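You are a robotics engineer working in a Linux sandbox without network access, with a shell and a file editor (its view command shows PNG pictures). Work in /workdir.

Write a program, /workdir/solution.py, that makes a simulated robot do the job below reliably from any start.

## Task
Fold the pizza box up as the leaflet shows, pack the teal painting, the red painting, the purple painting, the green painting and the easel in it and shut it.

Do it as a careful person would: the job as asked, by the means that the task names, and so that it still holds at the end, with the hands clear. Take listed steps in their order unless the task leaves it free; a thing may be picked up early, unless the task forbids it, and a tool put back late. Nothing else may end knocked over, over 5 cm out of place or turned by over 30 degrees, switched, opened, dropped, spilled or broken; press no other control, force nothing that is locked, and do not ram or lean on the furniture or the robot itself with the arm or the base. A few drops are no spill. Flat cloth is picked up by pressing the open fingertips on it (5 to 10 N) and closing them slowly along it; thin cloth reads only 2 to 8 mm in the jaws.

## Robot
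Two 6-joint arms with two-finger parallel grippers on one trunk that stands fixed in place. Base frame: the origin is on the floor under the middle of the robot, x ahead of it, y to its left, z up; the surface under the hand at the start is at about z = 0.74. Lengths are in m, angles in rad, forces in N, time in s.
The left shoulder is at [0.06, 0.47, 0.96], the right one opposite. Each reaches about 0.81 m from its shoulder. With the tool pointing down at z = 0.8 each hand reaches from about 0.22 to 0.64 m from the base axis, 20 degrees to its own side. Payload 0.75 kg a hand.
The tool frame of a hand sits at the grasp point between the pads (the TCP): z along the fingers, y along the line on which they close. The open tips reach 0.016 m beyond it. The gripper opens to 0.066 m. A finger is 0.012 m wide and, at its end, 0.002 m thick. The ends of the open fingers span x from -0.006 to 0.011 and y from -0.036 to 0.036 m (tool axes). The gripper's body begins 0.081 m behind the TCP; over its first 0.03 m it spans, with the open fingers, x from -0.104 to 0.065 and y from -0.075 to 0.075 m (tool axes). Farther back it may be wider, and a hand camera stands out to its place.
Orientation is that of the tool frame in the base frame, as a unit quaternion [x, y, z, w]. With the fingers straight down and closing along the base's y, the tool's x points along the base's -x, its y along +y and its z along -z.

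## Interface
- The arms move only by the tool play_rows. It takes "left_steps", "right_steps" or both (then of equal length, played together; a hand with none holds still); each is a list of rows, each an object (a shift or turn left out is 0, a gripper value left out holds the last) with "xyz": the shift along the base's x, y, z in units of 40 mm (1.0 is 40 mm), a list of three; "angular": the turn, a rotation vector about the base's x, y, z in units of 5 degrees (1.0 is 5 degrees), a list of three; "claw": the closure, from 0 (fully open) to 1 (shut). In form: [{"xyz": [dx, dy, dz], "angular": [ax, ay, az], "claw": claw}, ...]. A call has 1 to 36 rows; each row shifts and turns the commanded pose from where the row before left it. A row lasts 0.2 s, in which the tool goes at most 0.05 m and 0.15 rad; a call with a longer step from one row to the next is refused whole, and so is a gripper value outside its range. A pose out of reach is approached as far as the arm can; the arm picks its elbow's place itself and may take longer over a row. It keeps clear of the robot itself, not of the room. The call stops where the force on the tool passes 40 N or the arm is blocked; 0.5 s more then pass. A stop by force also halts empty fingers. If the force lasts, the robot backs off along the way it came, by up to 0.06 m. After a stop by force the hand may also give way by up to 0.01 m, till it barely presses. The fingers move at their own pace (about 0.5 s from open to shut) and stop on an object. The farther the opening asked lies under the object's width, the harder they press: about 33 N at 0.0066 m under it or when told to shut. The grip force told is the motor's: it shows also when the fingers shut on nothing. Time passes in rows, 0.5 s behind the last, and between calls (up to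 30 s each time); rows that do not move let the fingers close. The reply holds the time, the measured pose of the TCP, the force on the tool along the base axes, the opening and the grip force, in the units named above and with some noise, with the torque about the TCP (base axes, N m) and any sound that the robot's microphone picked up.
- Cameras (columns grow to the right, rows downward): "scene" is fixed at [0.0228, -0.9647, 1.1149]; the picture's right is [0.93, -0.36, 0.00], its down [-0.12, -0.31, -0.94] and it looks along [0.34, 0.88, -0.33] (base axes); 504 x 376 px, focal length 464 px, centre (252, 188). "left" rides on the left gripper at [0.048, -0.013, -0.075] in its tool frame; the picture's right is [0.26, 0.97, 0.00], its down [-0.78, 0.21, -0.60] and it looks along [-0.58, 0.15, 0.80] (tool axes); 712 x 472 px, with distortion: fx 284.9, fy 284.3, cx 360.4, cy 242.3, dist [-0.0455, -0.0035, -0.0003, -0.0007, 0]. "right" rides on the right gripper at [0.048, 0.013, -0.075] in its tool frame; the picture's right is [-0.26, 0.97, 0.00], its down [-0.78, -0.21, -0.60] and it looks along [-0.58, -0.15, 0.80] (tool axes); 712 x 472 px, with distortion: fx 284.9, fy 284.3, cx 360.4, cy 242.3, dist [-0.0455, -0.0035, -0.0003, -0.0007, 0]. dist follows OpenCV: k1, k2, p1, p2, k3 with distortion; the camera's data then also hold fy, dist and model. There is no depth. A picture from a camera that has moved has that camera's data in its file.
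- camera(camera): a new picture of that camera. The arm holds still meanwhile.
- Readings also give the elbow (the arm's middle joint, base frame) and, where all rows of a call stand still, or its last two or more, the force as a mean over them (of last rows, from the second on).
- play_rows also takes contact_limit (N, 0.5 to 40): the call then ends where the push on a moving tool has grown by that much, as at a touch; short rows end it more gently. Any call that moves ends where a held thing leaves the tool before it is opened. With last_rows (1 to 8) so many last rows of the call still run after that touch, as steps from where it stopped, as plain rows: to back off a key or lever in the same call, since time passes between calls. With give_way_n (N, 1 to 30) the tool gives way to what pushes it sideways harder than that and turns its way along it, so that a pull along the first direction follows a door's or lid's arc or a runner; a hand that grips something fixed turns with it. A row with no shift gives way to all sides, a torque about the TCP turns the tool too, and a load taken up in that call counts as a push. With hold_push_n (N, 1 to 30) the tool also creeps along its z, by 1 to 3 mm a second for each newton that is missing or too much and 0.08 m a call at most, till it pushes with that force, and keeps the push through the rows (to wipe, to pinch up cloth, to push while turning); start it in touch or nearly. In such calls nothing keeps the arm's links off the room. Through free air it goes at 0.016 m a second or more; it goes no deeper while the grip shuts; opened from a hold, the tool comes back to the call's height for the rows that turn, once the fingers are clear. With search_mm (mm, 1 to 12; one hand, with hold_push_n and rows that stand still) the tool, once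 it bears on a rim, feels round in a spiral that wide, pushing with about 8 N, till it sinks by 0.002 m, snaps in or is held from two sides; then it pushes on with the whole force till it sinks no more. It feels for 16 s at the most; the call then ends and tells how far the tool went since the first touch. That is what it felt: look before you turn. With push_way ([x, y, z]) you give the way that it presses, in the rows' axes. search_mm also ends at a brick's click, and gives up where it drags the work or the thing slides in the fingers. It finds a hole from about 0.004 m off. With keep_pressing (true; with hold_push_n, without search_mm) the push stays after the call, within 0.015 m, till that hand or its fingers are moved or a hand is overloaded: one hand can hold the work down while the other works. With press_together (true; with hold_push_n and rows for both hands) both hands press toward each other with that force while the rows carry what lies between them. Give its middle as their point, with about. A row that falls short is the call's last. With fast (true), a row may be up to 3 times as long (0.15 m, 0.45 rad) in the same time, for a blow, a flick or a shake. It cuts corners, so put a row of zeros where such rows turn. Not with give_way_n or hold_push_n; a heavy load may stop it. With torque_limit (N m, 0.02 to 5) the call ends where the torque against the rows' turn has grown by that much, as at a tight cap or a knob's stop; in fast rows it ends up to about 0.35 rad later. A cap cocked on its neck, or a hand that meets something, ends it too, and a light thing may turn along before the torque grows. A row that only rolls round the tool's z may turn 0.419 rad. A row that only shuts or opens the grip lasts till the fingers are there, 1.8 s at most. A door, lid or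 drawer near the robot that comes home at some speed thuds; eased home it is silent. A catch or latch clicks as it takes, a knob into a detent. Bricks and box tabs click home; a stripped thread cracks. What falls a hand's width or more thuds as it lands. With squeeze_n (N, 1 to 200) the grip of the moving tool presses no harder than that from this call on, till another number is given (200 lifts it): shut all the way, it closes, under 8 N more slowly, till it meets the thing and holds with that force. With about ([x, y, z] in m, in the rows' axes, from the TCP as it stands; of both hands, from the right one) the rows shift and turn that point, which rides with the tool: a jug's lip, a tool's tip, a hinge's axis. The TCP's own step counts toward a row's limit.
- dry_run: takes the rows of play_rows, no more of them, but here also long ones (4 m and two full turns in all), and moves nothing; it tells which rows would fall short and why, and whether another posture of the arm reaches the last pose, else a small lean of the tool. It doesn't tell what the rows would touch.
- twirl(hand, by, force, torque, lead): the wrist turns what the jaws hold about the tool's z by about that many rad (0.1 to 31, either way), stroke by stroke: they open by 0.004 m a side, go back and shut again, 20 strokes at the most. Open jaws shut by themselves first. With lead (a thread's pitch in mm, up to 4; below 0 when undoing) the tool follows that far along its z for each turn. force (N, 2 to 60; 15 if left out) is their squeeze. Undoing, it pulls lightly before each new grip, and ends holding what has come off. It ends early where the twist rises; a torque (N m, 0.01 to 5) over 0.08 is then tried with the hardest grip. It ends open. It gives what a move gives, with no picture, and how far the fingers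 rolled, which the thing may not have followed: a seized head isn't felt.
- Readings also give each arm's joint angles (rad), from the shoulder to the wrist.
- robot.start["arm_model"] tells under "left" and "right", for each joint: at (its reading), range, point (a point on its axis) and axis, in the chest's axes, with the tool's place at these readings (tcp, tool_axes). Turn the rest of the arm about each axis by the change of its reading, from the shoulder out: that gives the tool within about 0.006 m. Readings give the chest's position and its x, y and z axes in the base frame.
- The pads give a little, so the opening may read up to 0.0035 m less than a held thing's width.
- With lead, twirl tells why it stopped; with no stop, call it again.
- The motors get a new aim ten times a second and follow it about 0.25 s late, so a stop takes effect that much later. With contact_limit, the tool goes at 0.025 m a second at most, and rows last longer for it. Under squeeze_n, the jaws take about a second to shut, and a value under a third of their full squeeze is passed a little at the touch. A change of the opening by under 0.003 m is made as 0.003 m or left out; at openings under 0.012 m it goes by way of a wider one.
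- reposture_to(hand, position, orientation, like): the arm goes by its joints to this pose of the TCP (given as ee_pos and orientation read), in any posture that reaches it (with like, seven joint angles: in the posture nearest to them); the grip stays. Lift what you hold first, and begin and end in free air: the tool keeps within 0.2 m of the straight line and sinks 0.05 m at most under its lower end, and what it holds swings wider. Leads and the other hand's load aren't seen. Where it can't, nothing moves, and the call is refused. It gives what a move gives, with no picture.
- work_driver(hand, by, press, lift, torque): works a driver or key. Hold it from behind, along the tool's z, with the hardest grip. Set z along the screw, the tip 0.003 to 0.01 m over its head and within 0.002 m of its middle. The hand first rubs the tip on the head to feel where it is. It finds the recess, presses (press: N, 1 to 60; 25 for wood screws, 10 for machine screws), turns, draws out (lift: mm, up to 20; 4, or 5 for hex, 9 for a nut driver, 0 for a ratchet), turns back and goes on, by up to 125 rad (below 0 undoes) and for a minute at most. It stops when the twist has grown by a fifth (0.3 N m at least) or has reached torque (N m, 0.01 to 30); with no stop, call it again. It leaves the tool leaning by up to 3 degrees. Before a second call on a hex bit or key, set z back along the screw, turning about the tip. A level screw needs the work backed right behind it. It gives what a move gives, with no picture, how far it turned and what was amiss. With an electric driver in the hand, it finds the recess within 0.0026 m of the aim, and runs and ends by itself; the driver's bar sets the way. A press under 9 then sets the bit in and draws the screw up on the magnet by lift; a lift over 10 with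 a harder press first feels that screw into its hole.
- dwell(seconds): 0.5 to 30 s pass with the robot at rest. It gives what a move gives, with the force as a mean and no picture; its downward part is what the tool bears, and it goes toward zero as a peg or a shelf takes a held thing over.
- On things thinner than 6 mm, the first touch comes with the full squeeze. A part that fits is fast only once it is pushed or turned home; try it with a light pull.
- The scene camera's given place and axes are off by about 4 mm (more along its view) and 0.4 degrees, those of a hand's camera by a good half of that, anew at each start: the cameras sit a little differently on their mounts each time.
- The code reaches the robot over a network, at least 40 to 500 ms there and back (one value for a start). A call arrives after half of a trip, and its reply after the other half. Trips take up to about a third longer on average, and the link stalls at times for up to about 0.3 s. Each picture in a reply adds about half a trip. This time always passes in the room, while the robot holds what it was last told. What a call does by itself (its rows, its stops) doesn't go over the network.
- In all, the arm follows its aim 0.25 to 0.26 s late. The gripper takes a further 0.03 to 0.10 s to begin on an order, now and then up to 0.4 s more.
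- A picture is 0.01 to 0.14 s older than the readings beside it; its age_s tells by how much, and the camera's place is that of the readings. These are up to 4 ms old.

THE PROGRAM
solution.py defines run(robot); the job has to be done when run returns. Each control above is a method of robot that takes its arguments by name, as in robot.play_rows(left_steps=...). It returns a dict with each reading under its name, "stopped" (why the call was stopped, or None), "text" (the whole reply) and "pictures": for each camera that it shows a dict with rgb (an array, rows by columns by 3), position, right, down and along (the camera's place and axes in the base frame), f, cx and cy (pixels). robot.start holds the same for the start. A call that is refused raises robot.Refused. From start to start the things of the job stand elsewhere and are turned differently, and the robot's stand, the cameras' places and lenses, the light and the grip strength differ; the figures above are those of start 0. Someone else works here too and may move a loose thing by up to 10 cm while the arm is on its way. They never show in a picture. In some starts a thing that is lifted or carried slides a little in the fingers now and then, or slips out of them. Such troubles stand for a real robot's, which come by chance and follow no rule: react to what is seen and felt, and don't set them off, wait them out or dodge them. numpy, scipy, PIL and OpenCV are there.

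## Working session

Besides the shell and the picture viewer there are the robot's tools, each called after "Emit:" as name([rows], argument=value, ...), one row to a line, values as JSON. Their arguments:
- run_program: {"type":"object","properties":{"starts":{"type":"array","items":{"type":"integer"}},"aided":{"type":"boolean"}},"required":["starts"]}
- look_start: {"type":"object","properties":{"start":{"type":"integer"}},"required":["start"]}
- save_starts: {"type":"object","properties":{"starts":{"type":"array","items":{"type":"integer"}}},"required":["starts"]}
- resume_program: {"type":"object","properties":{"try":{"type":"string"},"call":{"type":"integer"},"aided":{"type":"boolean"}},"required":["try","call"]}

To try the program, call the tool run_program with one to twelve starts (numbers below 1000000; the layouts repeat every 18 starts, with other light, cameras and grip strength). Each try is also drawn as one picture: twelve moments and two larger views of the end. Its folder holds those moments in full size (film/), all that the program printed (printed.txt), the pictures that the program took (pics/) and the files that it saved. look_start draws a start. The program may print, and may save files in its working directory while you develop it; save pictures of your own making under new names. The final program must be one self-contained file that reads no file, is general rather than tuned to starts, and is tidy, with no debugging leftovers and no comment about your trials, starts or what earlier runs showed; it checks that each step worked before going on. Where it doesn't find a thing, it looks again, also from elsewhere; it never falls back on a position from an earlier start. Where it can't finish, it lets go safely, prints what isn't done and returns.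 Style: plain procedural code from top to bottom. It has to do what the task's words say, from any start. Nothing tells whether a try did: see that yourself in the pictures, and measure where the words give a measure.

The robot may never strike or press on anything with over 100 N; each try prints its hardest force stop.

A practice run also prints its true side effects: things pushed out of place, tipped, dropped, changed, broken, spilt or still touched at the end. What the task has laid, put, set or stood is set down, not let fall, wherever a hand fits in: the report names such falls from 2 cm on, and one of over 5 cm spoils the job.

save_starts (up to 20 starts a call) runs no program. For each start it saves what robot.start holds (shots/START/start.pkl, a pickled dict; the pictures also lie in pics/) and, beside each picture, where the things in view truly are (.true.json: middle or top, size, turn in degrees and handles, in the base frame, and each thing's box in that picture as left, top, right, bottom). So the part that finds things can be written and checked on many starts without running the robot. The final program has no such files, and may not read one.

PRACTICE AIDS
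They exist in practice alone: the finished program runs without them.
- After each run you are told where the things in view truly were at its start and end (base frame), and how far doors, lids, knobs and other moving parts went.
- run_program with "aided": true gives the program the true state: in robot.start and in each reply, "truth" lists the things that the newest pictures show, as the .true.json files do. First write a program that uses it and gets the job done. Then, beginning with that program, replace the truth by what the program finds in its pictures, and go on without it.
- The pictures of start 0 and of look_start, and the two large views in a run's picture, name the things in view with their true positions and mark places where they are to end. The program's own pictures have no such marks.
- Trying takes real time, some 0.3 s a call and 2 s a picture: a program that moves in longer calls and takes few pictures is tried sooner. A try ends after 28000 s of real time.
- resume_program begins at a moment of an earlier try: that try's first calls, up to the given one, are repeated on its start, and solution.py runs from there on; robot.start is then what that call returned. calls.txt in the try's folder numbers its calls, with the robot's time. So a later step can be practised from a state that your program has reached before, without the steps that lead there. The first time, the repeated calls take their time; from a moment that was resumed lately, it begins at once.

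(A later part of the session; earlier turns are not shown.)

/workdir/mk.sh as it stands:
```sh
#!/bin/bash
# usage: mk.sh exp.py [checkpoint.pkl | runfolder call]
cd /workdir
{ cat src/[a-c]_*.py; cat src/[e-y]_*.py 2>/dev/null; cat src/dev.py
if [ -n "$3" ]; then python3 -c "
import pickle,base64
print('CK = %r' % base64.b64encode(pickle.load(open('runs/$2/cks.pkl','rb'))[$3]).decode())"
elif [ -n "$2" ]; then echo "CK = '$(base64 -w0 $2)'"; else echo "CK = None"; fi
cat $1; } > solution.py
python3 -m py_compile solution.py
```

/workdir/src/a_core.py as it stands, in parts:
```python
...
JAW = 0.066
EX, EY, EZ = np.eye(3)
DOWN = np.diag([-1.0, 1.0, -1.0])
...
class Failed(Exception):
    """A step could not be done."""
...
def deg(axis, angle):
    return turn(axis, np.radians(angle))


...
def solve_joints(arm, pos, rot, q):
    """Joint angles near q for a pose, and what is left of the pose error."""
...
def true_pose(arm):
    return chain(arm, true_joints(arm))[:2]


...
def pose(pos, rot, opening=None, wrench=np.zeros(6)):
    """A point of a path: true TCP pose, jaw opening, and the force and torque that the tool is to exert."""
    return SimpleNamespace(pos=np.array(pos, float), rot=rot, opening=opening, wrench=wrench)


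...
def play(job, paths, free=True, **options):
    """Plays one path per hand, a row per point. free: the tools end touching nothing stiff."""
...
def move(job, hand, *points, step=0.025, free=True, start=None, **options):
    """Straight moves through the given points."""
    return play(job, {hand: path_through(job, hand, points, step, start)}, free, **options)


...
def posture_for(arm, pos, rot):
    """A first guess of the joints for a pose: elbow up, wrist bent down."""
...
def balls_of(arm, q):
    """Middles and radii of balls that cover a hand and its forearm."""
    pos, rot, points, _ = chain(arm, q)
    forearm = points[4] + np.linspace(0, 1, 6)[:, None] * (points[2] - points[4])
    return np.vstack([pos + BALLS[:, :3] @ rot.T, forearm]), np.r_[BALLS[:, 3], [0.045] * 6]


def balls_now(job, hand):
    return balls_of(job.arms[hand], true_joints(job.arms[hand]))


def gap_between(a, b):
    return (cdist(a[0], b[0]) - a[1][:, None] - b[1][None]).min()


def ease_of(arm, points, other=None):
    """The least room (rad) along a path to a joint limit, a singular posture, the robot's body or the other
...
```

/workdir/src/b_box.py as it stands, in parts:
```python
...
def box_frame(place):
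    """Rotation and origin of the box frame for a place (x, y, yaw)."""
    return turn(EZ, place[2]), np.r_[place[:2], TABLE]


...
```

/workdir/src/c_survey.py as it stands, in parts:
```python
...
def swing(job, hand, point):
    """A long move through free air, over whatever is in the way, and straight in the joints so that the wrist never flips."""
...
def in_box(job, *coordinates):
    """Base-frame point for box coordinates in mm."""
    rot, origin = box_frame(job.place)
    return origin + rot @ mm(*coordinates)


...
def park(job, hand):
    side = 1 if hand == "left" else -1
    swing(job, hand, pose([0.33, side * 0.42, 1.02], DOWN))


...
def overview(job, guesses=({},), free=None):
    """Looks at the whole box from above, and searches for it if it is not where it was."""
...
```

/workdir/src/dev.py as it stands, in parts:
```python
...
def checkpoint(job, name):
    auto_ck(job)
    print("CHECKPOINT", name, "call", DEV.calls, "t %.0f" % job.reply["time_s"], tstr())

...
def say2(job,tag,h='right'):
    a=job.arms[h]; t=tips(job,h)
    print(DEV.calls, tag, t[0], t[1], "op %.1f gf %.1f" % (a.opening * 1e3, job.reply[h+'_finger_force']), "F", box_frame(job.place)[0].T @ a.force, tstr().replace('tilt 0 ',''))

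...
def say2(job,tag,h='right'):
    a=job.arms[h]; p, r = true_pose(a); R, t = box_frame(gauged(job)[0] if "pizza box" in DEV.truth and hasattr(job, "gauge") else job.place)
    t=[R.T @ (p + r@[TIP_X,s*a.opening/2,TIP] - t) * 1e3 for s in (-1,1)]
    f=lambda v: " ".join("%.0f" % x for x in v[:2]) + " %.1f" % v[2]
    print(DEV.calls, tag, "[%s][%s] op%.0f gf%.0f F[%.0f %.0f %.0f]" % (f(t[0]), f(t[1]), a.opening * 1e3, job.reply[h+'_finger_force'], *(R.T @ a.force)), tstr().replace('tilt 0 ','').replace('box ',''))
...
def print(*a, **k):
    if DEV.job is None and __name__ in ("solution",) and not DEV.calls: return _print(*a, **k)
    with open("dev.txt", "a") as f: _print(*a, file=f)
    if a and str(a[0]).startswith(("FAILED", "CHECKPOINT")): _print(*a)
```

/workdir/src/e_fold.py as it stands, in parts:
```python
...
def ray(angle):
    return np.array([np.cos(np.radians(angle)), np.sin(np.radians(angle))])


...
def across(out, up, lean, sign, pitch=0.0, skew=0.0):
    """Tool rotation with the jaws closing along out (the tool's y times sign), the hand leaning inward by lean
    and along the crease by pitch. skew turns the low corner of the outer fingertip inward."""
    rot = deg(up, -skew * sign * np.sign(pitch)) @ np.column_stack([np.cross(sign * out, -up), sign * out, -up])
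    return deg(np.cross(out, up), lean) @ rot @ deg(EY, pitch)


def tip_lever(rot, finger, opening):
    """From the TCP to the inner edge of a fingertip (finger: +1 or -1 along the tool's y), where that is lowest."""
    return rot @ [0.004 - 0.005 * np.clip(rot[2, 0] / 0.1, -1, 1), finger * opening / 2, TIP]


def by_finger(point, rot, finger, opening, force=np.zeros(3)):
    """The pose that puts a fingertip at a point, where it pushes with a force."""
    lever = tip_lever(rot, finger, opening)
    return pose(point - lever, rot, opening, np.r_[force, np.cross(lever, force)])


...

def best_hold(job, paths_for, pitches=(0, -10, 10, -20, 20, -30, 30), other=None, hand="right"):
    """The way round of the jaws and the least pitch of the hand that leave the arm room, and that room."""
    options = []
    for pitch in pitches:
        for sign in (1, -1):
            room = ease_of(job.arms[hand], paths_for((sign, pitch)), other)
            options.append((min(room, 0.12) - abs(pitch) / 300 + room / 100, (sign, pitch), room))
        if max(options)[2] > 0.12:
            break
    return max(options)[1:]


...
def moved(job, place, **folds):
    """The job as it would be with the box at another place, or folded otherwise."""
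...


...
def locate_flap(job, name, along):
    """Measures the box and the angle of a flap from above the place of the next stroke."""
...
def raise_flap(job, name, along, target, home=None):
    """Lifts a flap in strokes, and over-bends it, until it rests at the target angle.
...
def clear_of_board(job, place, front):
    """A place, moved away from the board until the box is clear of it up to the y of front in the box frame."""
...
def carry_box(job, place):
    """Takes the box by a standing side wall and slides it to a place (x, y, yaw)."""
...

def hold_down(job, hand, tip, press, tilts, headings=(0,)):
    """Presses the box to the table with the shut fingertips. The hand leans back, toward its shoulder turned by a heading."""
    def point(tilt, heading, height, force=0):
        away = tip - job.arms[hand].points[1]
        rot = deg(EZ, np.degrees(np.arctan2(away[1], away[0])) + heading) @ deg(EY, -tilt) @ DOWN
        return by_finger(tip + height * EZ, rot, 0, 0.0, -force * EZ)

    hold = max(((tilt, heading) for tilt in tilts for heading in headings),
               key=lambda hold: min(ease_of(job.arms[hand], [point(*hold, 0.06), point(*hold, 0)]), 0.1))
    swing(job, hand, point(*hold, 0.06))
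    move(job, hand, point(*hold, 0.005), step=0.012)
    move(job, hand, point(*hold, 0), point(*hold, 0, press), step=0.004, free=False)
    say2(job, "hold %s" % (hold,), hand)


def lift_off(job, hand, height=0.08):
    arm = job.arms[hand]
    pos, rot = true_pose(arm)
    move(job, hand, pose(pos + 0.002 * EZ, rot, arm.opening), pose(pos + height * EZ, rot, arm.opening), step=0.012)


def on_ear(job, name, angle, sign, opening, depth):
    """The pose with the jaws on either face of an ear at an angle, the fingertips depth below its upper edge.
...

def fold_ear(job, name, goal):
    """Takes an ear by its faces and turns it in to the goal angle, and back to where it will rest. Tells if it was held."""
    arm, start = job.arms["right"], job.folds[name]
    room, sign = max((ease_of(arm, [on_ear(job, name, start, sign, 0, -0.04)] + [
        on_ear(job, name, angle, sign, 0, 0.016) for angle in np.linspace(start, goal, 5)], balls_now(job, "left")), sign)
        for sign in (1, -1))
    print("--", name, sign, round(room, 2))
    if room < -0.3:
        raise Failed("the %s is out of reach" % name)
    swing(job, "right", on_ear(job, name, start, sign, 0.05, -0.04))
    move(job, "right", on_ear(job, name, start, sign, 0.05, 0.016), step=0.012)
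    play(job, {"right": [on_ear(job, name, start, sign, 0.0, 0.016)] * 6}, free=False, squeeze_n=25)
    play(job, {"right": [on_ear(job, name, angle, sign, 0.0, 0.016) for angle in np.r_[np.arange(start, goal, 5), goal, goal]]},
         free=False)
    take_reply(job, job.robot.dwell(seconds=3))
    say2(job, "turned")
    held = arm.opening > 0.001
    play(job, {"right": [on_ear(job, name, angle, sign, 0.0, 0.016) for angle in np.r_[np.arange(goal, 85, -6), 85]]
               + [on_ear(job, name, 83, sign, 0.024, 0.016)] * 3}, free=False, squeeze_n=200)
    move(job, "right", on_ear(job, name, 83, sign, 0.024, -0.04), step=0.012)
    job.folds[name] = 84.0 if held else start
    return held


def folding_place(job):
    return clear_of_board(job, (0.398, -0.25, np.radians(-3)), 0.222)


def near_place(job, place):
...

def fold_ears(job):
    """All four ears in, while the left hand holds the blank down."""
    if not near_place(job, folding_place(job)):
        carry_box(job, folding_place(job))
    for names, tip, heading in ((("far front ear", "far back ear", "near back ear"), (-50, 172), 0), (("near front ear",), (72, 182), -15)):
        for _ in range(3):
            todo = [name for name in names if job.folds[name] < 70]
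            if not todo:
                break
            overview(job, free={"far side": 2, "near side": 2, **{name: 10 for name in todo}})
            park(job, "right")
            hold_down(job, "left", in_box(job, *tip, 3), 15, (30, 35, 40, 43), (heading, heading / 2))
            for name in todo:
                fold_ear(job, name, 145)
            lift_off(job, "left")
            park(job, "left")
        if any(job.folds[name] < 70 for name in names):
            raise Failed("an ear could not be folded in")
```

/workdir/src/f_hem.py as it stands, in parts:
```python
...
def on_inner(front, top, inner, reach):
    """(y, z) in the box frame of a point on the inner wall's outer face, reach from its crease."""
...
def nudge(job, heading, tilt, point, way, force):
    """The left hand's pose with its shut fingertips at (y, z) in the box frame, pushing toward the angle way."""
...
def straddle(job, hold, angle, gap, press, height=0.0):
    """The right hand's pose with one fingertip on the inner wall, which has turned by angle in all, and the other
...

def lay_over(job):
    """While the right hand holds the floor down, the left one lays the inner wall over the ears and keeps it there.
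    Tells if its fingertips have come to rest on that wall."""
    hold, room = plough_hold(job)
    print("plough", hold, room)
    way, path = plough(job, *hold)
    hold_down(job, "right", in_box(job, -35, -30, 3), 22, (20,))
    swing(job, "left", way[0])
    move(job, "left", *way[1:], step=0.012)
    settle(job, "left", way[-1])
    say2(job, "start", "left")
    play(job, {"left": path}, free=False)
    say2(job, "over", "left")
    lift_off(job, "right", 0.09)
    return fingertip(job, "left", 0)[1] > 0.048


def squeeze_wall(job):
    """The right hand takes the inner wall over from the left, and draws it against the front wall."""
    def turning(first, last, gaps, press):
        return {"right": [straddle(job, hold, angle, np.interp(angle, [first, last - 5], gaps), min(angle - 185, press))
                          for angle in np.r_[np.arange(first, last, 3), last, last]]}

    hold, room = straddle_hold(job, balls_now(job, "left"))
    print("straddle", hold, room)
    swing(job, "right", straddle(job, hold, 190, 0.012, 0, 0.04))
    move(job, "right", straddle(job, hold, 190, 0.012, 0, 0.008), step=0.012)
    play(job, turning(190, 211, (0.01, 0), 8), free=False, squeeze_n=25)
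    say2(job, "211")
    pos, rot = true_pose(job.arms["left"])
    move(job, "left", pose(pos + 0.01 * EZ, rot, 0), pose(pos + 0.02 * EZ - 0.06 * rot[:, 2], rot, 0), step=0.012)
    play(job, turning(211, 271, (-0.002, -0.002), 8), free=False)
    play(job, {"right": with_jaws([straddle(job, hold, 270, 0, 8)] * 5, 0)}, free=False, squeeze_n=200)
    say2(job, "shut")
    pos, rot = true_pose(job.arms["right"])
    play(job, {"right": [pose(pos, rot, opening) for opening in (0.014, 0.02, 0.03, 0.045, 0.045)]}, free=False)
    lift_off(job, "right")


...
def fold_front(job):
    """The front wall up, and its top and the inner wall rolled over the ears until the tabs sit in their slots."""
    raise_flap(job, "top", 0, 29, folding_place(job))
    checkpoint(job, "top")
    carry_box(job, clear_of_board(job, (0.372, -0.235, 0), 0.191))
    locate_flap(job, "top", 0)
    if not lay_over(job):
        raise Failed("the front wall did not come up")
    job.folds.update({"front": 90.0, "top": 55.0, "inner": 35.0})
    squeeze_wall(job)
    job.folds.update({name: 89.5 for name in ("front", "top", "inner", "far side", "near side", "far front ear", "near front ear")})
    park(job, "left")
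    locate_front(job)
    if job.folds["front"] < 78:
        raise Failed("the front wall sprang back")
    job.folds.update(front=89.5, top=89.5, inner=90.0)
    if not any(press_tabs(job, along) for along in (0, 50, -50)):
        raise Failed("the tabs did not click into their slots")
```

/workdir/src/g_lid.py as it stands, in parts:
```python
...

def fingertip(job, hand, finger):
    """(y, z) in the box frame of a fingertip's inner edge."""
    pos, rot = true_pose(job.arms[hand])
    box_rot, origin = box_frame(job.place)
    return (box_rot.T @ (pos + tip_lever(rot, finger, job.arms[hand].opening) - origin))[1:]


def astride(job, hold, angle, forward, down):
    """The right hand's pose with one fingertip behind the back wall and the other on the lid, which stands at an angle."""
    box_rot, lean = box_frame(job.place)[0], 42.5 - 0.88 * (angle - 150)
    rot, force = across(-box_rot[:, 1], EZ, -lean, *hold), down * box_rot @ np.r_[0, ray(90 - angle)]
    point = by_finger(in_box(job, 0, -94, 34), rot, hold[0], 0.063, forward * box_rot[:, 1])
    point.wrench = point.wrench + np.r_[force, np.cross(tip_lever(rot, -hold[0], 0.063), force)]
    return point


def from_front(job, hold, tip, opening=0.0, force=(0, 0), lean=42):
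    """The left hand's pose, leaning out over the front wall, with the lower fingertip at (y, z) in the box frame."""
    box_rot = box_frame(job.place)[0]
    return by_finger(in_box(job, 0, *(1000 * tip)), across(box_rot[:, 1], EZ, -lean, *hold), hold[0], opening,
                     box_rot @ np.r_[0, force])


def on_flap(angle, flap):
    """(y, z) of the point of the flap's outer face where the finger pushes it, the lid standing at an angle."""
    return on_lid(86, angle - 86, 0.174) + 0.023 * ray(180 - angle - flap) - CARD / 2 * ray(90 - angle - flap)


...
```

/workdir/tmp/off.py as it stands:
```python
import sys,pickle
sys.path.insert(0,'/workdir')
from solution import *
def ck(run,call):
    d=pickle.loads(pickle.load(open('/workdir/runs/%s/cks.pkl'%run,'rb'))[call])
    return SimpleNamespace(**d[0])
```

```bash
cd /workdir; python3 - <<'E'
s=open('runs/056_start16/solution.py').read()
i=s.index("CK = ")
print(s[s.index("\n",i):][:6000])
E
cat runs/056_start16/printed.txt | cut -c1-170 | head -30
```

```text
def experiment(job):
    DEV.max_stops=1
    job.place, job.folds = gauged(job)
    L, Rr = job.arms['left'], job.arms['right']
    park(job,'left')
    tip=in_box(job,0,85.5,52)
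    R=box_frame(job.place)[0]
    rot=R@DOWN
    rot=deg(R[:,1],-15)@R@deg(EZ,90)@DOWN
    def point(h,f=0): return by_finger(tip+h*EZ,rot,0,0.0,-f*EZ)
    print(ease_of(Rr,[point(0.03),point(0)]))
    swing(job,'right',point(0.04)); move(job,'right',point(0.006),step=0.012); settle(job,'right',point(0.006)); say2(job,'above')
    for f in (4,10,16,22,28,32):
        move(job,'right',point(0,f),step=0.004,free=False); say2(job,'f%d'%f)
    take_reply(job,job.robot.dwell(seconds=4)); say2(job,'dw'); print(job.reply['text'])
    lift_off(job,'right',0.04); say2(job,'off')

0.5
413 above [-0 86 58.3][-0 86 58.3] op0 gf22 F[-5 -7 2] 406 -244 y-3 t0 | s89,89 fe90,90 be82,83 F90,77,102
414 f4 [-2 85 52.1][-2 85 52.1] op0 gf23 F[-1 -1 7] 406 -244 y-3 t0 | s89,89 fe90,90 be82,83 F90,78,102
  TXT 415 heard: click, click
415 f10 [-2 85 51.8][-2 85 51.8] op0 gf23 F[0 1 10] 406 -244 y-3 t0 | s89,89 fe90,90 be82,83 F90,80,99
416 f16 [-2 85 51.4][-2 85 51.4] op0 gf23 F[-1 -3 16] 406 -244 y-3 t0 | s89,89 fe90,91 be82,83 F90,81,98
417 f22 [-2 84 50.5][-2 84 50.5] op0 gf23 F[2 4 25] 406 -244 y-3 t0 | s89,89 fe90,91 be82,83 F90,86,93
418 f28 [-2 84 50.0][-2 84 50.0] op0 gf22 F[-1 -2 28] 406 -244 y-3 t0 | s89,89 fe90,91 be82,83 F91,89,90
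419 f32 [-2 84 49.9][-2 84 49.9] op0 gf22 F[1 1 36] 406 -244 y-3 t0 | s89,89 fe90,91 be82,83 F91,89,90
420 dw [-1 84 50.1][-1 84 50.1] op0 gf23 F[1 1 39] 405 -244 y-3 t0 | s89,89 fe90,91 be82,83 F90,89,90
time_s: 1290.6
left_ee_pos: [0.3263, 0.4243, 1.0184]
left_orientation: [-0.006, 1.0, 0.001, -0.012]
left_ft_force: [3.3, 0.1, -0.6]
left_mean force: [3.54, -0.97, 0.06]
left_torque: [0.01, -0.05, -0.02]
left_opening: 0.0
left_finger_force: 25.6
left_joint angles: [0.169, -0.265, 0.0, 1.993, 0.002, 1.44, 0.18]
left_elbow: [0.0391, 0.4739, 1.2651]
right_ee_pos: [0.4016, -0.1497, 0.8069]
right_orientation: [-0.66, 0.74, -0.083, 0.103]
right_ft_force: [1.3, 1.1, 38.6]
right_mean force: [1.21, 0.74, 37.23]
right_torque: [-0.06, -0.15, 0.03]
right_opening: 0.0
right_finger_force: 23.1
right_joint angles: [0.831, 0.513, 0.0, 1.754, -0.288, 0.705, -0.422]
right_elbow: [0.1941, -0.323, 1.192]
chest position: [-0.0005, 0.0001, 0.9601]
```

```bash
cd /workdir; for r in 053 054 055; do echo "#### $r"; python3 - $r <<'E'
import sys
s=open('runs/%s_start16/solution.py'%sys.argv[1]).read()
i=s.index("CK = ")
if sys.argv[1] in ('054',): print(s[s.index("\n",i):][:4500])
E
cat runs/${r}_start16/printed.txt | cut -c1-150 | head -22; done
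```

```text
#### 053
322 hold tilt 35 [76 175 7.5][76 175 7.5] op0 gf26 F[7 -9 16] 410 -239 y3 t0 | s82,81 fe83,-4 be83,83
325 pinch 1 0.19 [-93 117 32.3][-101 117 32.3] op8 gf0 F[1 1 -5] 410 -239 y3 t0 | s82,83 fe83,6 be83,83
327 turned [-80 62 33.0][-78 63 33.0] op2 gf33 F[5 7 0] 410 -238 y3 t0 | s82,90 fe83,145 be83,83 F-1,-0,0
329 off [-64 79 88.5][-67 103 88.4] op24 gf0 F[0 1 -6] 411 -239 y4 t0 | s82,81 fe83,83 be83,83
angle 0.2
338 down [1 132 3.1][1 197 -0.2] op66 gf0 F[6 4 9] 411 -238 y4 t0 | s82,81 fe83,83 be83,83
341 roll 0 [-1 136 2.5][0 191 2.4] op55 gf9 F[10 12 20] 411 -238 y4 t0 | s82,81 fe83,83 be83,83 F-0,2,2
342 roll 7 [-1 136 2.4][-0 190 8.3] op55 gf8 F[9 11 23] 411 -238 y4 t0 | s82,81 fe83,83 be83,83 F-0,5,5
343 roll 16 [-0 136 2.7][0 188 17.0] op54 gf9 F[9 11 24] 411 -238 y4 t0 | s82,81 fe83,83 be83,83 F-0,11,10
344 roll 25 [-0 136 2.8][-0 184 24.7] op53 gf7 F[10 10 22] 411 -238 y4 t0 | s82,81 fe83,83 be83,83 F-0,16,15
345 roll 34 [-0 136 2.8][0 180 31.7] op53 gf5 F[2 3 26] 411 -238 y4 t0 | s82,81 fe83,83 be83,83 F-0,25,15
348 up [-2 132 44.6][-0 196 57.0] op66 gf0 F[7 5 -5] 410 -241 y4 t0 | s82,81 fe83,83 be83,83 F-0,9,1
angle 10.2
355 down [-0 130 3.1][-0 195 -0.3] op65 gf0 F[3 3 8] 410 -241 y4 t0 | s82,81 fe83,83 be83,83 F-0,9,1
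358 roll 2 [-3 131 2.3][-3 190 3.9] op58 gf6 F[9 12 18] 410 -241 y4 t0 | s82,81 fe83,83 be83,83 F-0,12,3
359 roll 11 [-2 131 2.6][-2 188 12.6] op58 gf6 F[11 12 21] 410 -241 y4 t0 | s82,81 fe83,83 be83,83 F-0,18,8
360 roll 21 [-3 131 2.7][-2 184 22.2] op57 gf6 F[7 7 25] 410 -241 y4 t0 | s82,81 fe83,83 be83,83 F-0,25,13
361 roll 32 [-2 131 2.8][-2 178 31.2] op55 gf6 F[3 4 26] 410 -241 y4 t0 | s82,81 fe83,83 be83,83 F-0,37,14
364 up [-3 133 50.4][-3 198 62.5] op66 gf0 F[5 6 -5] 408 -246 y5 t0 | s82,81 fe83,83 be83,83 F-0,16,1
angle 16.4
CHECKPOINT pried call 366 t 1185 408 -246 y5 t0 | s82,81 fe83,83 be83,83 F-0,16,1
#### 054

def nudge(job, rot, along, point, way, force):
    """shut fingertips touch point (Y,z in m), pushing in direction way (deg)"""
    R = box_frame(job.place)[0]; n = R @ np.r_[0, ray(way)]
    lever = rot @ [0.004 + 0.006 * np.clip(n @ rot[:, 0] / 0.3, -1, 1), 0, TIP]
    return pose(in_box(job, along, *(1000 * point)) - lever, rot, 0.0, np.r_[force * n, np.cross(lever, force * n)])
def on_inner(front, top, inner, reach):
    a = np.cumsum([front, top, inner])
    return mm(91.5, 1.5) + WIDTHS["front"] * ray(a[0]) + WIDTHS["top"] * ray(a[1]) + reach * ray(a[2]) + CARD / 2 * ray(a[2] - 90)
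def left_stroke(job):
    L, Rr = job.arms['left'], job.arms['right']; X=-60
    hold_down(job,'right',in_box(job,-35,-30,3),22,20)
    T0,I0=job.folds['top'],job.folds['inner']; T1,I1=T0*1.35+8,I0*1.3+7
    rot=leaning(L,in_box(job,X,90,0),40).rot
    def nose(f,t,i,depth): return on_inner(f,t,i,WIDTHS['inner'])-depth*ray(max(f+t+i,72))
    edge=on_inner(0,T0,I0,WIDTHS['inner']); print(edge*1e3)
    lift=[nudge(job,rot,X,nose(0,T0+k*(T1-T0),I0+k*(I1-I0),0.004)-[0.001+0.001*k,0],180,2) for k in (0,0.33,0.66,1)]
    lift+=[nudge(job,rot,X,nose(f,T1,I1,np.interp(f,[0,20,70],[0.004,0.008,0.02]))-[np.interp(f,[0,60],[0.002,0]),0],max(f+T1+I1+90,162),3) for f in np.arange(3,91,3)]
    I2=I0*1.6+12
    over=[nudge(job,rot,X,on_inner(90,t,I2,0.026),min(90+t+I2+100,270),min(4+(t-T1)/2,9)) for t in np.r_[np.arange(T1,90,4),90]]
    over+=[nudge(job,rot,X,on_inner(90,90,i,0.026),270,11) for i in np.linspace(I2,max(I2,20),3)]
    start=[nudge(job,rot,X,np.array([edge[0]+d,z]),180,0) for d,z in ((0.03,0.07),(0.012,0.02),(0.006,max(edge[1]-0.004,0.009)))]
    print(ease_of(L,start+lift+over,balls_of(Rr,Rr.q)),ease_of(L,start+lift+over))
    swing(job,'left',start[0]); move(job,'left',*start[1:],step=0.012); settle(job,'left',start[-1]); say2(job,'start','left')
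    for part in (lift[:6],lift[6:12],lift[12:20],lift[20:28],lift[28:],over[:5],over[5:10],over[10:]):
        play(job,{'left':part},free=False); say2(job,'p','left')
def straddle(job,X,hold,psi,lean,gap,press,height=0.0,reach=0.036):
    P=on_inner(90,90,psi-180,reach); stand=stance(job,'front',X,0,hold); stand.tip=in_box(job,X,*(1000*P))
    d=mm(93,50)-P; up=d@ray(lean+90)
    return at(stand,lean,max(d@ray(lean)-0.087*max(up,0),d[0]/ray(lean)[0])+gap,press,height=height)
def right_finish(job):
    L, Rr = job.arms['left'], job.arms['right']; X=45
    lift_off(job,'right',0.09); say2(job,'anchor off','left')
    lb=balls_of(L,true_joints(L))
    opts=[(ease_of(Rr,[straddle(job,X,(s,p),190,-3,0.012,0,0.04),straddle(job,X,(s,p),215,3,0.003,0),straddle(job,X,(s,p),270,10,0,0)],lb),s,p) for s in (1,-1) for p in (0,-10,10)]; print(opts)
    hold=max(opts)[1:]
    move(job,'right',straddle(job,X,hold,190,-3,0.012,0,0.04)); move(job,'right',straddle(job,X,hold,190,-3,0.012,0,0.008),step=0.012); say2(job,'above')
    play(job,{'right':[straddle(job,X,hold,p,np.interp(p,[190,225],[-3,10]),np.interp(p,[190,210],[0.012,0.0]),min(p-185,8)) for p in np.r_[np.arange(190,216,3),215,215]]},free=False,squeeze_n=25); say2(job,'215')
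    pos,rot=true_pose(L); move(job,'left',pose(pos+0.01*EZ,rot,0),pose(pos+0.02*EZ-0.06*rot[:,2],rot,0),step=0.012); say2(job,'left off')
    for a,b in ((215,235),(235,250),(250,262),(262,271)):
        play(job,{'right':[straddle(job,X,hold,p,np.interp(p,[190,225],[-3,10]),-0.002,8) for p in np.r_[np.arange(a,b,3),b,b]]},free=False); say2(job,'%d'%b)
    play(job,{'right':with_jaws([straddle(job,X,hold,270,10,0,8)]*5,0)},free=False,squeeze_n=200); say2(job,'shut')
    checkpoint(job,'shut')
def experiment(job):
    DEV.max_stops=1
    left_stroke(job); right_finish(job)

369 hold tilt 20 [-32 -29 3.3][-32 -29 3.3] op0 gf26 F[3 1 21] 408 -246 y5 t0 | s82,81 fe83,83 be83,83 F0,16,1
[190.9  15. ]
-0.08057211493906927 -0.08057211493906927
374 start [-62 202 5.9][-62 202 5.9] op0 gf26 F[2 -5 -6] 408 -246 y5 t0 | s82,81 fe83,83 be83,83 F0,16,1
375 p [-60 183 34.3][-60 183 34.3] op0 gf26 F[0 3 -2] 409 -250 y4 t0 | s82,81 fe83,83 be83,83 F0,36,11
376 p [-59 165 57.1][-59 165 57.1] op0 gf26 F[-3 9 -1] 409 -250 y4 t0 | s82,81 fe83,83 be83,83 F17,39,11
377 p [-56 136 78.7][-56 136 78.7] op0 gf25 F[-5 13 2] 409 -250 y4 t0 | s82,81 fe83,83 be83,83 F43,37,10
378 p [-57 106 80.6][-57 106 80.6] op0 gf26 F[-4 14 2] 409 -250 y4 t0 | s82,80 fe83,84 be83,83 F67,33,8
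379 p [-58 81 78.1][-58 81 78.1] op0 gf25 F[-5 16 3] 409 -250 y4 t0 | s81,80 fe83,89 be83,83 F86,32,7
380 p [-58 67 71.3][-58 67 71.3] op0 gf26 F[-5 14 7] 409 -250 y4 t0 | s81,80 fe83,102 be83,83 F92,43,9
381 p [-58 63 63.9][-58 63 63.9] op0 gf26 F[-7 18 13] 409 -250 y4 t0 | s81,81 fe83,106 be83,83 F93,56,14
382 p [-56 60 60.2][-56 60 60.2] op0 gf26 F[-3 9 21] 409 -250 y4 t0 | s82,82 fe83,107 be83,83 F92,53,31
383 anchor off [-57 60 58.7][-57 60 58.7] op0 gf25 F[-4 8 19] 409 -250 y4 t0 | s82,84 fe107,107 be83,83 F92,55,35
[(np.float64(0.04472465220880073), 1, 0), (np.float64(-0.06887494563265445), 1, -10), (np.float64(0.11306369267600203), 1, 10), (np.float64(-0.3660311
385 above [39 55 54.4][42 112 51.5] op56 gf0 F[1 1 3] 409 -250 y4 t0 | s85,85 fe108,107 be83,83 F92,59,35
386 215 [33 54 23.3][30 93 27.1] op39 gf2 F[8 9 2] 402 -235 y-4 t0 | s88,88 fe93,93 be82,83 F91,82,54
387 left off [33 54 22.9][30 93 26.8] op39 gf3 F[5 5 1] 400 -235 y-5 t0 | s89,89 fe93,93 be82,83 F90,83,53
388 235 [33 66 17.6][31 95 22.4] op29 gf2 F[1 1 5] 403 -243 y-4 t0 | s90,90 fe90,90 be82,83 F89,94,60
389 250 [33 69 17.7][31 93 21.7] op25 gf14 F[-9 -9 12] 404 -242 y-4 t0 | s90,90 fe91,91 be82,83 F90,94,63
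390 262 [33 71 17.8][31 93 21.4] op22 gf19 F[-5 -6 15] 404 -242 y-4 t0 | s90,90 fe90,90 be82,83 F90,84,78
391 271 [32 82 17.6][32 93 19.6] op12 gf14 F[-4 -6 14] 405 -243 y-4 t0 | s89,89 fe90,90 be82,83 F90,69,110
392 shut [32 83 17.0][32 93 18.6] op10 gf31 F[-4 -5 14] 406 -243 y-3 t0 | s89,89 fe90,90 be82,83 F90,74,106
#### 055
0.13620734991434108
397 above [-48 82 59.5][-48 82 59.5] op0 gf26 F[-4 7 2] 406 -243 y-3 t0 | s89,89 fe90,90 be82,83 F90,74,106
398 f4 [-49 83 57.1][-49 83 57.1] op0 gf26 F[0 -2 6] 406 -243 y-3 t0 | s89,89 fe90,90 be82,83 F90,74,106
399 f8 [-49 83 56.7][-49 83 56.7] op0 gf26 F[-3 7 8] 406 -243 y-3 t0 | s89,89 fe90,90 be82,83 F90,74,106
400 f12 [-49 83 56.6][-49 83 56.6] op0 gf26 F[1 -4 13] 406 -243 y-3 t0 | s89,89 fe90,90 be82,83 F90,74,106
401 f16 [-49 83 56.5][-49 83 56.5] op0 gf26 F[4 -8 20] 406 -243 y-3 t0 | s89,89 fe90,90 be82,83 F90,75,106
402 f20 [-49 84 56.4][-49 84 56.4] op0 gf26 F[-4 5 24] 406 -243 y-3 t0 | s89,89 fe90,90 be82,83 F90,75,105
403 f24 [-49 84 56.4][-49 84 56.4] op0 gf26 F[-1 4 27] 406 -243 y-3 t0 | s89,89 fe90,90 be82,83 F90,76,104
404 left off [32 83 16.6][32 93 18.3] op10 gf32 F[-2 -2 13] 406 -243 y-3 t0 | s89,89 fe90,90 be82,83 F90,77,104
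405 open [30 80 13.7][30 94 16.0] op14 gf0 F[1 1 -6] 406 -244 y-3 t0 | s89,89 fe90,90 be82,83 F90,77,102
406 open [30 77 13.6][30 98 16.8] op20 gf0 F[7 5 -4] 406 -244 y-3 t0 | s89,89 fe90,90 be82,83 F90,77,102
407 open [31 72 13.3][30 102 18.2] op30 gf0 F[8 6 -4] 406 -244 y-3 t0 | s89,89 fe90,90 be82,83 F90,77,102
408 open [32 65 12.2][30 110 19.5] op45 gf0 F[4 3 -6] 406 -244 y-3 t0 | s89,89 fe90,90 be82,83 F90,77,102
409 off [33 66 90.7][32 110 98.0] op45 gf0 F[1 1 -6] 406 -244 y-3 t0 | s89,89 fe90,90 be82,83 F90,77,102
CHECKPOINT hem call 409 t 1267 406 -244 y-3 t0 | s89,89 fe90,90 be82,83 F90,77,102
```

View /workdir/runs/082_start0/film.png

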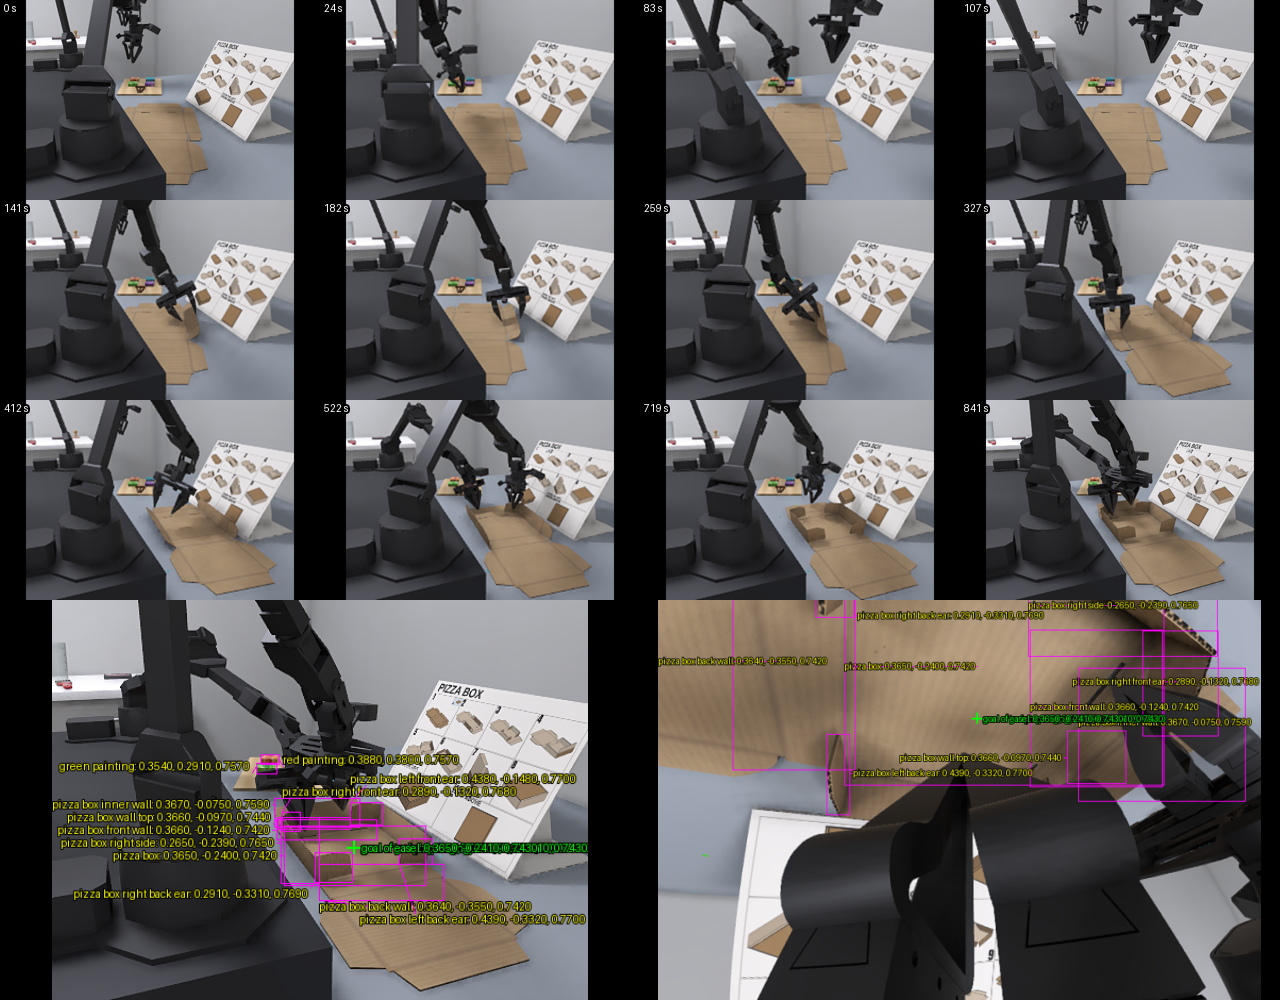

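```bash
cd /workdir; cat > tmp/t7.py <<'E'
import sys; sys.path.insert(0,'/workdir/tmp')
from off import *
import itertools
job=ck('082_start6',222)
L,R=job.arms['left'],job.arms['right']
def point(job,tip,tilt,heading,height,roll=0):
    away = tip - L.points[1]
    rot = deg(EZ, np.degrees(np.arctan2(away[1], away[0])) + heading) @ deg(EY, -tilt) @ DOWN @ deg(EZ,roll)
    return by_finger(tip + height * EZ, rot, 0, 0.0)
for place in ((0.398,-0.315,-3),(0.385,-0.305,0),(0.385,-0.305,8),(0.385,-0.305,-10),(0.398,-0.25,-3)):
    j=moved(job,(place[0],place[1],np.radians(place[2])))
    name='near front ear'
    res=[]
    for sign in (1,-1):
        pts=[on_ear(j,name,0,sign,0,-0.04)]+[on_ear(j,name,a,sign,0,0.016) for a in np.linspace(0,145,5)]
        e=ease_of(R,pts)
        if e<-0.2: continue
        q=posture_for(R,pts[0].pos,pts[0].rot); B=[]
        for p in pts:
            q=solve_joints(R,p.pos,p.rot,q)[0]; B.append(balls_of(R,q))
        B=np.vstack([b[0] for b in B]),np.concatenate([b[1] for b in B])
        for X,tilt,h in itertools.product((-50,-20,10,40,70),(30,35,40,44),(0,-8,-16,-25)):
            p=point(j,in_box(j,X,183,3),tilt,h,0)
            el=ease_of(L,[p]); 
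            if el<-0.5: continue
            q=solve_joints(L,p.pos,p.rot,posture_for(L,p.pos,p.rot))[0]
            g=gap_between(balls_of(L,q),B)
            res.append((round(min(el,10*g),2),sign,round(e,2),X,tilt,h,round(el,2),round(g*1e3)))
    print(place); [print('  ',*r) for r in sorted(res,reverse=True)[:5]]
E
python3 tmp/t7.py
```

```text
(0.398, -0.315, -3)
   0.01 1 0.5 40 44 -8 0.04 1
   0.01 1 0.5 40 44 -16 0.01 5
   -0.02 1 0.5 40 40 0 0.0 -2
   -0.03 1 0.5 40 44 0 0.05 -3
   -0.15 1 0.5 10 44 -25 0.05 -15
(0.385, -0.305, 0)
   0.08 1 0.49 70 44 0 0.08 24
   0.08 1 0.49 40 44 -25 0.08 11
   0.07 1 0.49 70 44 -8 0.07 30
   0.07 1 0.49 40 44 -16 0.12 7
   0.06 1 0.49 40 40 -16 0.1 6
(0.385, -0.305, 8)
   0.16 1 0.18 70 44 -8 0.16 35
   0.15 1 0.18 40 44 -25 0.15 16
   0.14 1 0.18 70 44 -16 0.14 39
   0.14 1 0.18 70 40 0 0.14 30
   0.14 1 0.18 70 40 -8 0.14 32
(0.385, -0.305, -10)
   -0.03 1 0.5 40 44 -8 0.03 -3
   -0.07 1 0.5 40 44 0 0.04 -7
   -0.19 1 0.5 10 44 -25 0.06 -19
   -0.2 1 0.5 -50 44 -25 0.21 -20
   -0.23 1 0.5 10 44 -16 0.1 -23
(0.398, -0.25, -3)
   0.17 1 0.5 70 44 -16 0.17 30
   0.17 1 0.5 70 40 0 0.17 19
   0.17 1 0.5 70 40 -8 0.17 25
   0.15 1 0.5 70 40 -16 0.15 30
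   0.13 1 0.5 70 44 -8 0.13 25
```

```bash
cd /workdir; cat > tmp/ed.py <<'E'
def sub(path, a, b):
    s=open(path).read(); assert s.count(a)==1, (path, a, s.count(a)); open(path,'w').write(s.replace(a,b))
def cut(path, first, last, new):
    """replace from the line starting with first up to (not including) the text last (None: end)"""
    s=open(path).read(); i=s.index(first); j=len(s) if last is None else s.index(last, i+1); open(path,'w').write(s[:i]+new+s[j:])
E
python3 - <<'E'
import sys; sys.path.insert(0,'tmp')
from ed import *
sub('src/a_core.py', '''def gap_between(a, b):''', '''def balls_along(arm, points):
    """The balls that cover an arm at all these poses."""
    q, balls = posture_for(arm, points[0].pos, points[0].rot), []
    for point in points:
        q = solve_joints(arm, point.pos, point.rot, q)[0]
        balls.append(balls_of(arm, q))
    return np.vstack([middles for middles, _ in balls]), np.concatenate([radii for _, radii in balls])


def gap_between(a, b):''')
cut('src/e_fold.py', 'def hold_down(', 'def lift_off(', '''def hold_down(job, hand, spots, press, tilts, headings=(0,), other=None):
    """Presses the box to the table with the shut fingertips, at the first of the spots (x, y) that leaves the arm room.
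    The hand leans back by one of the tilts, toward its shoulder turned by one of the headings."""
    def point(spot, tilt, heading, height, force=0):
        tip = in_box(job, *spot, 3)
        away = tip - job.arms[hand].points[1]
        rot = deg(EZ, np.degrees(np.arctan2(away[1], away[0])) + heading) @ deg(EY, -tilt) @ DOWN
        return by_finger(tip + height * EZ, rot, 0, 0.0, -force * EZ)

    room, hold = roomiest([(spot, tilt, heading) for tilt in tilts for spot in spots for heading in headings],
                          lambda hold: ease_of(job.arms[hand], [point(*hold, 0.05), point(*hold, 0)], other))
    swing(job, hand, point(*hold, 0.05))
    move(job, hand, point(*hold, 0.005), step=0.012)
    move(job, hand, point(*hold, 0), point(*hold, 0, press), step=0.004, free=False)
    say2(job, "hold %s %.2f" % (hold, room), hand)


''')
sub('src/e_fold.py', '''def best_hold(''', '''def roomiest(options, room_of):
    """The first option that leaves an arm enough room, or else the one that leaves most: that room and the option."""
    rooms = []
    for option in options:
        rooms.append(room_of(option))
        if rooms[-1] > 0.12:
            break
    return max(rooms), options[int(np.argmax(rooms))]


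def best_hold(''')
cut('src/e_fold.py', 'def fold_ear(', '    swing(job, "right", on_ear(job, name, start, sign, 0.05, -0.04))', '''def ear_path(job, name):
    """The way round of the jaws for an ear, and the main poses of its folding."""
    paths = {sign: [on_ear(job, name, 0, sign, 0, -0.04)] + [on_ear(job, name, angle, sign, 0, 0.016) for angle in range(0, 146, 29)]
             for sign in (1, -1)}
    sign = max(paths, key=lambda sign: ease_of(job.arms["right"], paths[sign]))
    return sign, paths[sign]


def fold_ear(job, name, goal):
    """Takes an ear by its faces and turns it in to the goal angle, and back to where it will rest."""
    arm, start, sign = job.arms["right"], job.folds[name], ear_path(job, name)[0]
''')
sub('src/e_fold.py', '''    job.folds[name] = 84.0 if held else start
    return held
''', '''    job.folds[name] = 84.0 if held else start
''')
cut('src/e_fold.py', 'def fold_ears(', None, '''def fold_ears(job):
    """All four ears in, while the left hand holds the blank down."""
    place = clear_of_board(job, (0.387, -0.245, np.radians(3)), 0.212)
    for names, spots in ((("far front ear", "far back ear", "near back ear"), [(-50, 176)]),
                         (("near front ear",), [(70, 183), (40, 183)])):
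        for _ in range(3):
            todo = [name for name in names if job.folds[name] < 70]
            if not todo:
                break
            overview(job, free={"far side": 2, "near side": 2})
            if not near_place(job, place):
                carry_box(job, place)
                overview(job, free={"far side": 2, "near side": 2})
            park(job, "right")
            hold_down(job, "left", spots, 15, (30, 35, 40, 44), (0, -8, -16, -25),
                      balls_along(job.arms["right"], ear_path(job, todo[0])[1]))
            for name in todo:
                fold_ear(job, name, 145)
            lift_off(job, "left")
            park(job, "left")
        if any(job.folds[name] < 70 for name in names):
            raise Failed("an ear could not be folded in")
''')
sub('src/e_fold.py', "np.radians(-3)), 0.222)", "np.radians(-2)), 0.218)")
cut('src/f_hem.py', 'def nudge(', 'def straddle(', '''def from_front(job, hold, tip, opening=0.0, force=(0, 0), lean=42, along=0):
    """The left hand's pose, leaning out over the front wall, with the lower fingertip at (y, z) in the box frame."""
    box_rot = box_frame(job.place)[0]
    return by_finger(in_box(job, along, *(1000 * tip)), across(box_rot[:, 1], EZ, -lean, *hold), hold[0], opening,
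                     box_rot @ np.r_[0, force])


def fingertip(job, hand, finger):
    """(y, z) in the box frame of a fingertip's inner edge."""
    pos, rot = true_pose(job.arms[hand])
    box_rot, origin = box_frame(job.place)
    return (box_rot.T @ (pos + tip_lever(rot, finger, job.arms[hand].opening) - origin))[1:]


def scoop(job, hold, lean):
    """The left hand's way in under the inner wall, and on from there: its lower finger lifts the front wall
    and lays the inner wall over the ears, ending at the given lean."""
    def point(front, top, inner, force, clear=0.0):
        way = front + top + inner + 90
        return from_front(job, hold, on_inner(front, top, inner, 0.028) - clear * ray(way), np.interp(front, [10, 60], [JAW, 0.04]),
                          force * ray(min(way, 270)), np.interp(front, [0, 90], [50, lean]), -60)

    top, inner = job.folds["top"], job.folds["inner"]
    under, out = point(0, top, inner, 0, 0.004), box_frame(job.place)[0][:, 1]
    way = [pose(under.pos + ahead * out + up * EZ, under.rot, JAW) for ahead, up in ((0.05, 0.06), (0.03, 0.018), (0, 0))]
    path = [point(front, top + np.interp(front, [0, 12, 90], [0, 10, 16]), inner + min(front / 2, 7), min(front / 4, 2))
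            for front in range(0, 91, 3)]
    path += [point(90, angle, inner + 12, min(3 + (angle - top - 16) / 3, 9)) for angle in np.r_[np.arange(top + 20, 90, 4), 90]]
    return way, path + [point(90, 90, angle, 11) for angle in np.linspace(inner + 12, max(inner + 12, 20), 3)]


''')
cut('src/f_hem.py', 'def lay_over(', 'def squeeze_wall(', '''def lay_over(job):
    """While the right hand holds the floor down, the left one lays the inner wall over the ears and keeps it there.
    Tells if its fingertip has come to rest on that wall."""
    def room_of(option):
        way, path = scoop(job, *option)
        return ease_of(job.arms["left"], way + path[::5] + path[-1:], balls_now(job, "right"))

    hold_down(job, "right", [(-10, -35)], 22, (20,))
    room, (hold, lean) = roomiest([((sign, pitch), lean) for lean in (42, 49, 56) for pitch in (0, -12, 12) for sign in (1, -1)], room_of)
    print("scoop", hold, lean, room)
    way, path = scoop(job, hold, lean)
    swing(job, "left", way[0])
    move(job, "left", *way[1:], step=0.012)
    say2(job, "start", "left")
    for i in range(0, len(path), 8):
        play(job, {"left": path[i:i + 8]}, free=False)
        say2(job, "over", "left")
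    lift_off(job, "right", 0.09)
    return fingertip(job, "left", hold[0])[1] > 0.044


''')
sub('src/f_hem.py', '''    move(job, "left", pose(pos + 0.01 * EZ, rot, 0), pose(pos + 0.02 * EZ - 0.06 * rot[:, 2], rot, 0), step=0.012)''',
 '''    move(job, "left", pose(pos + 0.01 * EZ, rot), pose(pos + 0.02 * EZ - 0.06 * rot[:, 2], rot), step=0.012)''')
cut('src/g_lid.py', 'def fingertip(', 'def astride(', '')
cut('src/g_lid.py', 'def from_front(', 'def on_flap(', '')
sub('src/f_hem.py', '''    raise_flap(job, "top", 0, 29, folding_place(job))
    checkpoint(job, "top")
    carry_box(job, clear_of_board(job, (0.372, -0.235, 0), 0.191))
    locate_flap(job, "top", 0)
''', '''    if job.folds["top"] < 25:
        raise_flap(job, "top", 0, 31, folding_place(job))
        checkpoint(job, "top")
    if not near_place(job, clear_of_board(job, (0.372, -0.235, 0), 0.18)):
        carry_box(job, clear_of_board(job, (0.372, -0.235, 0), 0.18))
    locate_flap(job, "top", 0)
''')
E
echo "def experiment(job):
    DEV.max_stops=2; fold_front(job); checkpoint(job,'front')" > dev/y2.py; ./mk.sh dev/y2.py 082_start0 308
```

```text
(no output)
```

Emit:
resume_program(try="082_start0", call=308, aided=true)

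```text
start 0: the program ran to its end; ended at 862 s after 20 calls; force stops 3, the hardest at 44 N; side effects: art box front is still touched; art box inner is still touched; picture: runs/083_start0/film.png
truly, at the start (base frame, m): pizza box middle [0.319, -0.186, 0.741], turned 158.0 degrees; teal painting middle [0.472, 0.347, 0.757], turned 159.0 degrees; pizza box inside top [0.319, -0.187, 0.743], turned 158.0 degrees; red painting middle [0.388, 0.38, 0.757], turned 160.0 degrees; purple painting middle [0.438, 0.259, 0.757], turned 157.0 degrees; green painting middle [0.354, 0.291, 0.757], turned 161.0 degrees; easel middle [0.362, 0.186, 0.758], turned 159.0 degrees; pizza box right front ear middle [0.251, -0.032, 0.741], turned to -0.0 degrees (shut 90.0, open 0.0); pizza box inner wall middle [0.382, -0.028, 0.741], turned to 0.0 degrees (shut 90.0, open 0.0); pizza box wall top middle [0.372, -0.053, 0.741], turned to -0.0 degrees (shut 90.0, open 0.0); pizza box front wall middle [0.362, -0.078, 0.741], turned to -0.0 degrees (shut 90.0, open 0.0); pizza box right side middle [0.207, -0.141, 0.741], turned to 0.0 degrees (shut 90.0, open 0.0); pizza box left front ear middle [0.475, -0.122, 0.741], turned to -0.0 degrees (shut 90.0, open 0.0); mini painting board middle [0.396, 0.275, 0.744], turned 159.0 degrees; pizza box left side middle [0.431, -0.231, 0.741], turned to 0.0 degrees (shut 90.0, open 0.0); pizza box right back ear middle [0.165, -0.248, 0.741], turned to 0.0 degrees (shut 90.0, open 0.0)
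truly, at the end (base frame, m): pizza box middle [0.35, -0.222, 0.742], turned 177.0 degrees; teal painting middle [0.472, 0.347, 0.757], turned 159.0 degrees; pizza box inside top [0.35, -0.223, 0.743], turned 177.0 degrees; red painting middle [0.388, 0.38, 0.757], turned 160.0 degrees; purple painting middle [0.438, 0.259, 0.757], turned 157.0 degrees; green painting middle [0.354, 0.291, 0.757], turned 161.0 degrees; easel middle [0.362, 0.186, 0.758], turned 159.0 degrees; pizza box left front ear middle [0.422, -0.137, 0.765], turned to 89.2 degrees (shut 90.0, open 0.0); pizza box right front ear middle [0.288, -0.13, 0.765], turned to 89.2 degrees (shut 90.0, open 0.0); pizza box inner wall middle [0.354, -0.148, 0.783], turned to 70.9 degrees (shut 90.0, open 0.0); pizza box wall top middle [0.355, -0.124, 0.791], turned to 56.7 degrees (shut 90.0, open 0.0); pizza box front wall middle [0.355, -0.126, 0.765], turned to 79.9 degrees (shut 90.0, open 0.0); pizza box right side middle [0.254, -0.217, 0.766], turned to 90.9 degrees (shut 90.0, open 0.0); pizza box left side middle [0.446, -0.227, 0.766], turned to 90.9 degrees (shut 90.0, open 0.0); pizza box right back ear middle [0.276, -0.309, 0.765], turned to 82.8 degrees (shut 90.0, open 0.0); pizza box left back ear middle [0.414, -0.317, 0.765], turned to 83.2 degrees (shut 90.0, open 0.0)
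truly, parts that move: pizza box right front ear turns from 90 (shut) to 0 (open) degrees: -0 at the start, -8.6 to 145.8 on the way, 89.2 at the end; pizza box inner wall turns from 90 (shut) to 0 (open) degrees: 0 at the start, 0 to 76.2 on the way, 70.9 at the end; pizza box wall top turns from 90 (shut) to 0 (open) degrees: -0 at the start, -0.1 to 90.6 on the way, 56.7 at the end; pizza box front wall turns from 90 (shut) to 0 (open) degrees: -0 at the start, -1.6 to 79.9 on the way, 79.9 at the end; pizza box right side turns from 90 (shut) to 0 (open) degrees: 0 at the start, 0 to 138.7 on the way, 90.9 at the end; pizza box left front ear turns from 90 (shut) to 0 (open) degrees: -0 at the start, -7.3 to 141.5 on the way, 89.2 at the end; pizza box left side turns from 90 (shut) to 0 (open) degrees: 0 at the start, 0 to 138 on the way, 90.9 at the end; pizza box right back ear turns from 90 (shut) to 0 (open) degrees: 0 at the start, -8.6 to 144.4 on the way, 82.8 at the end
FAILED
```

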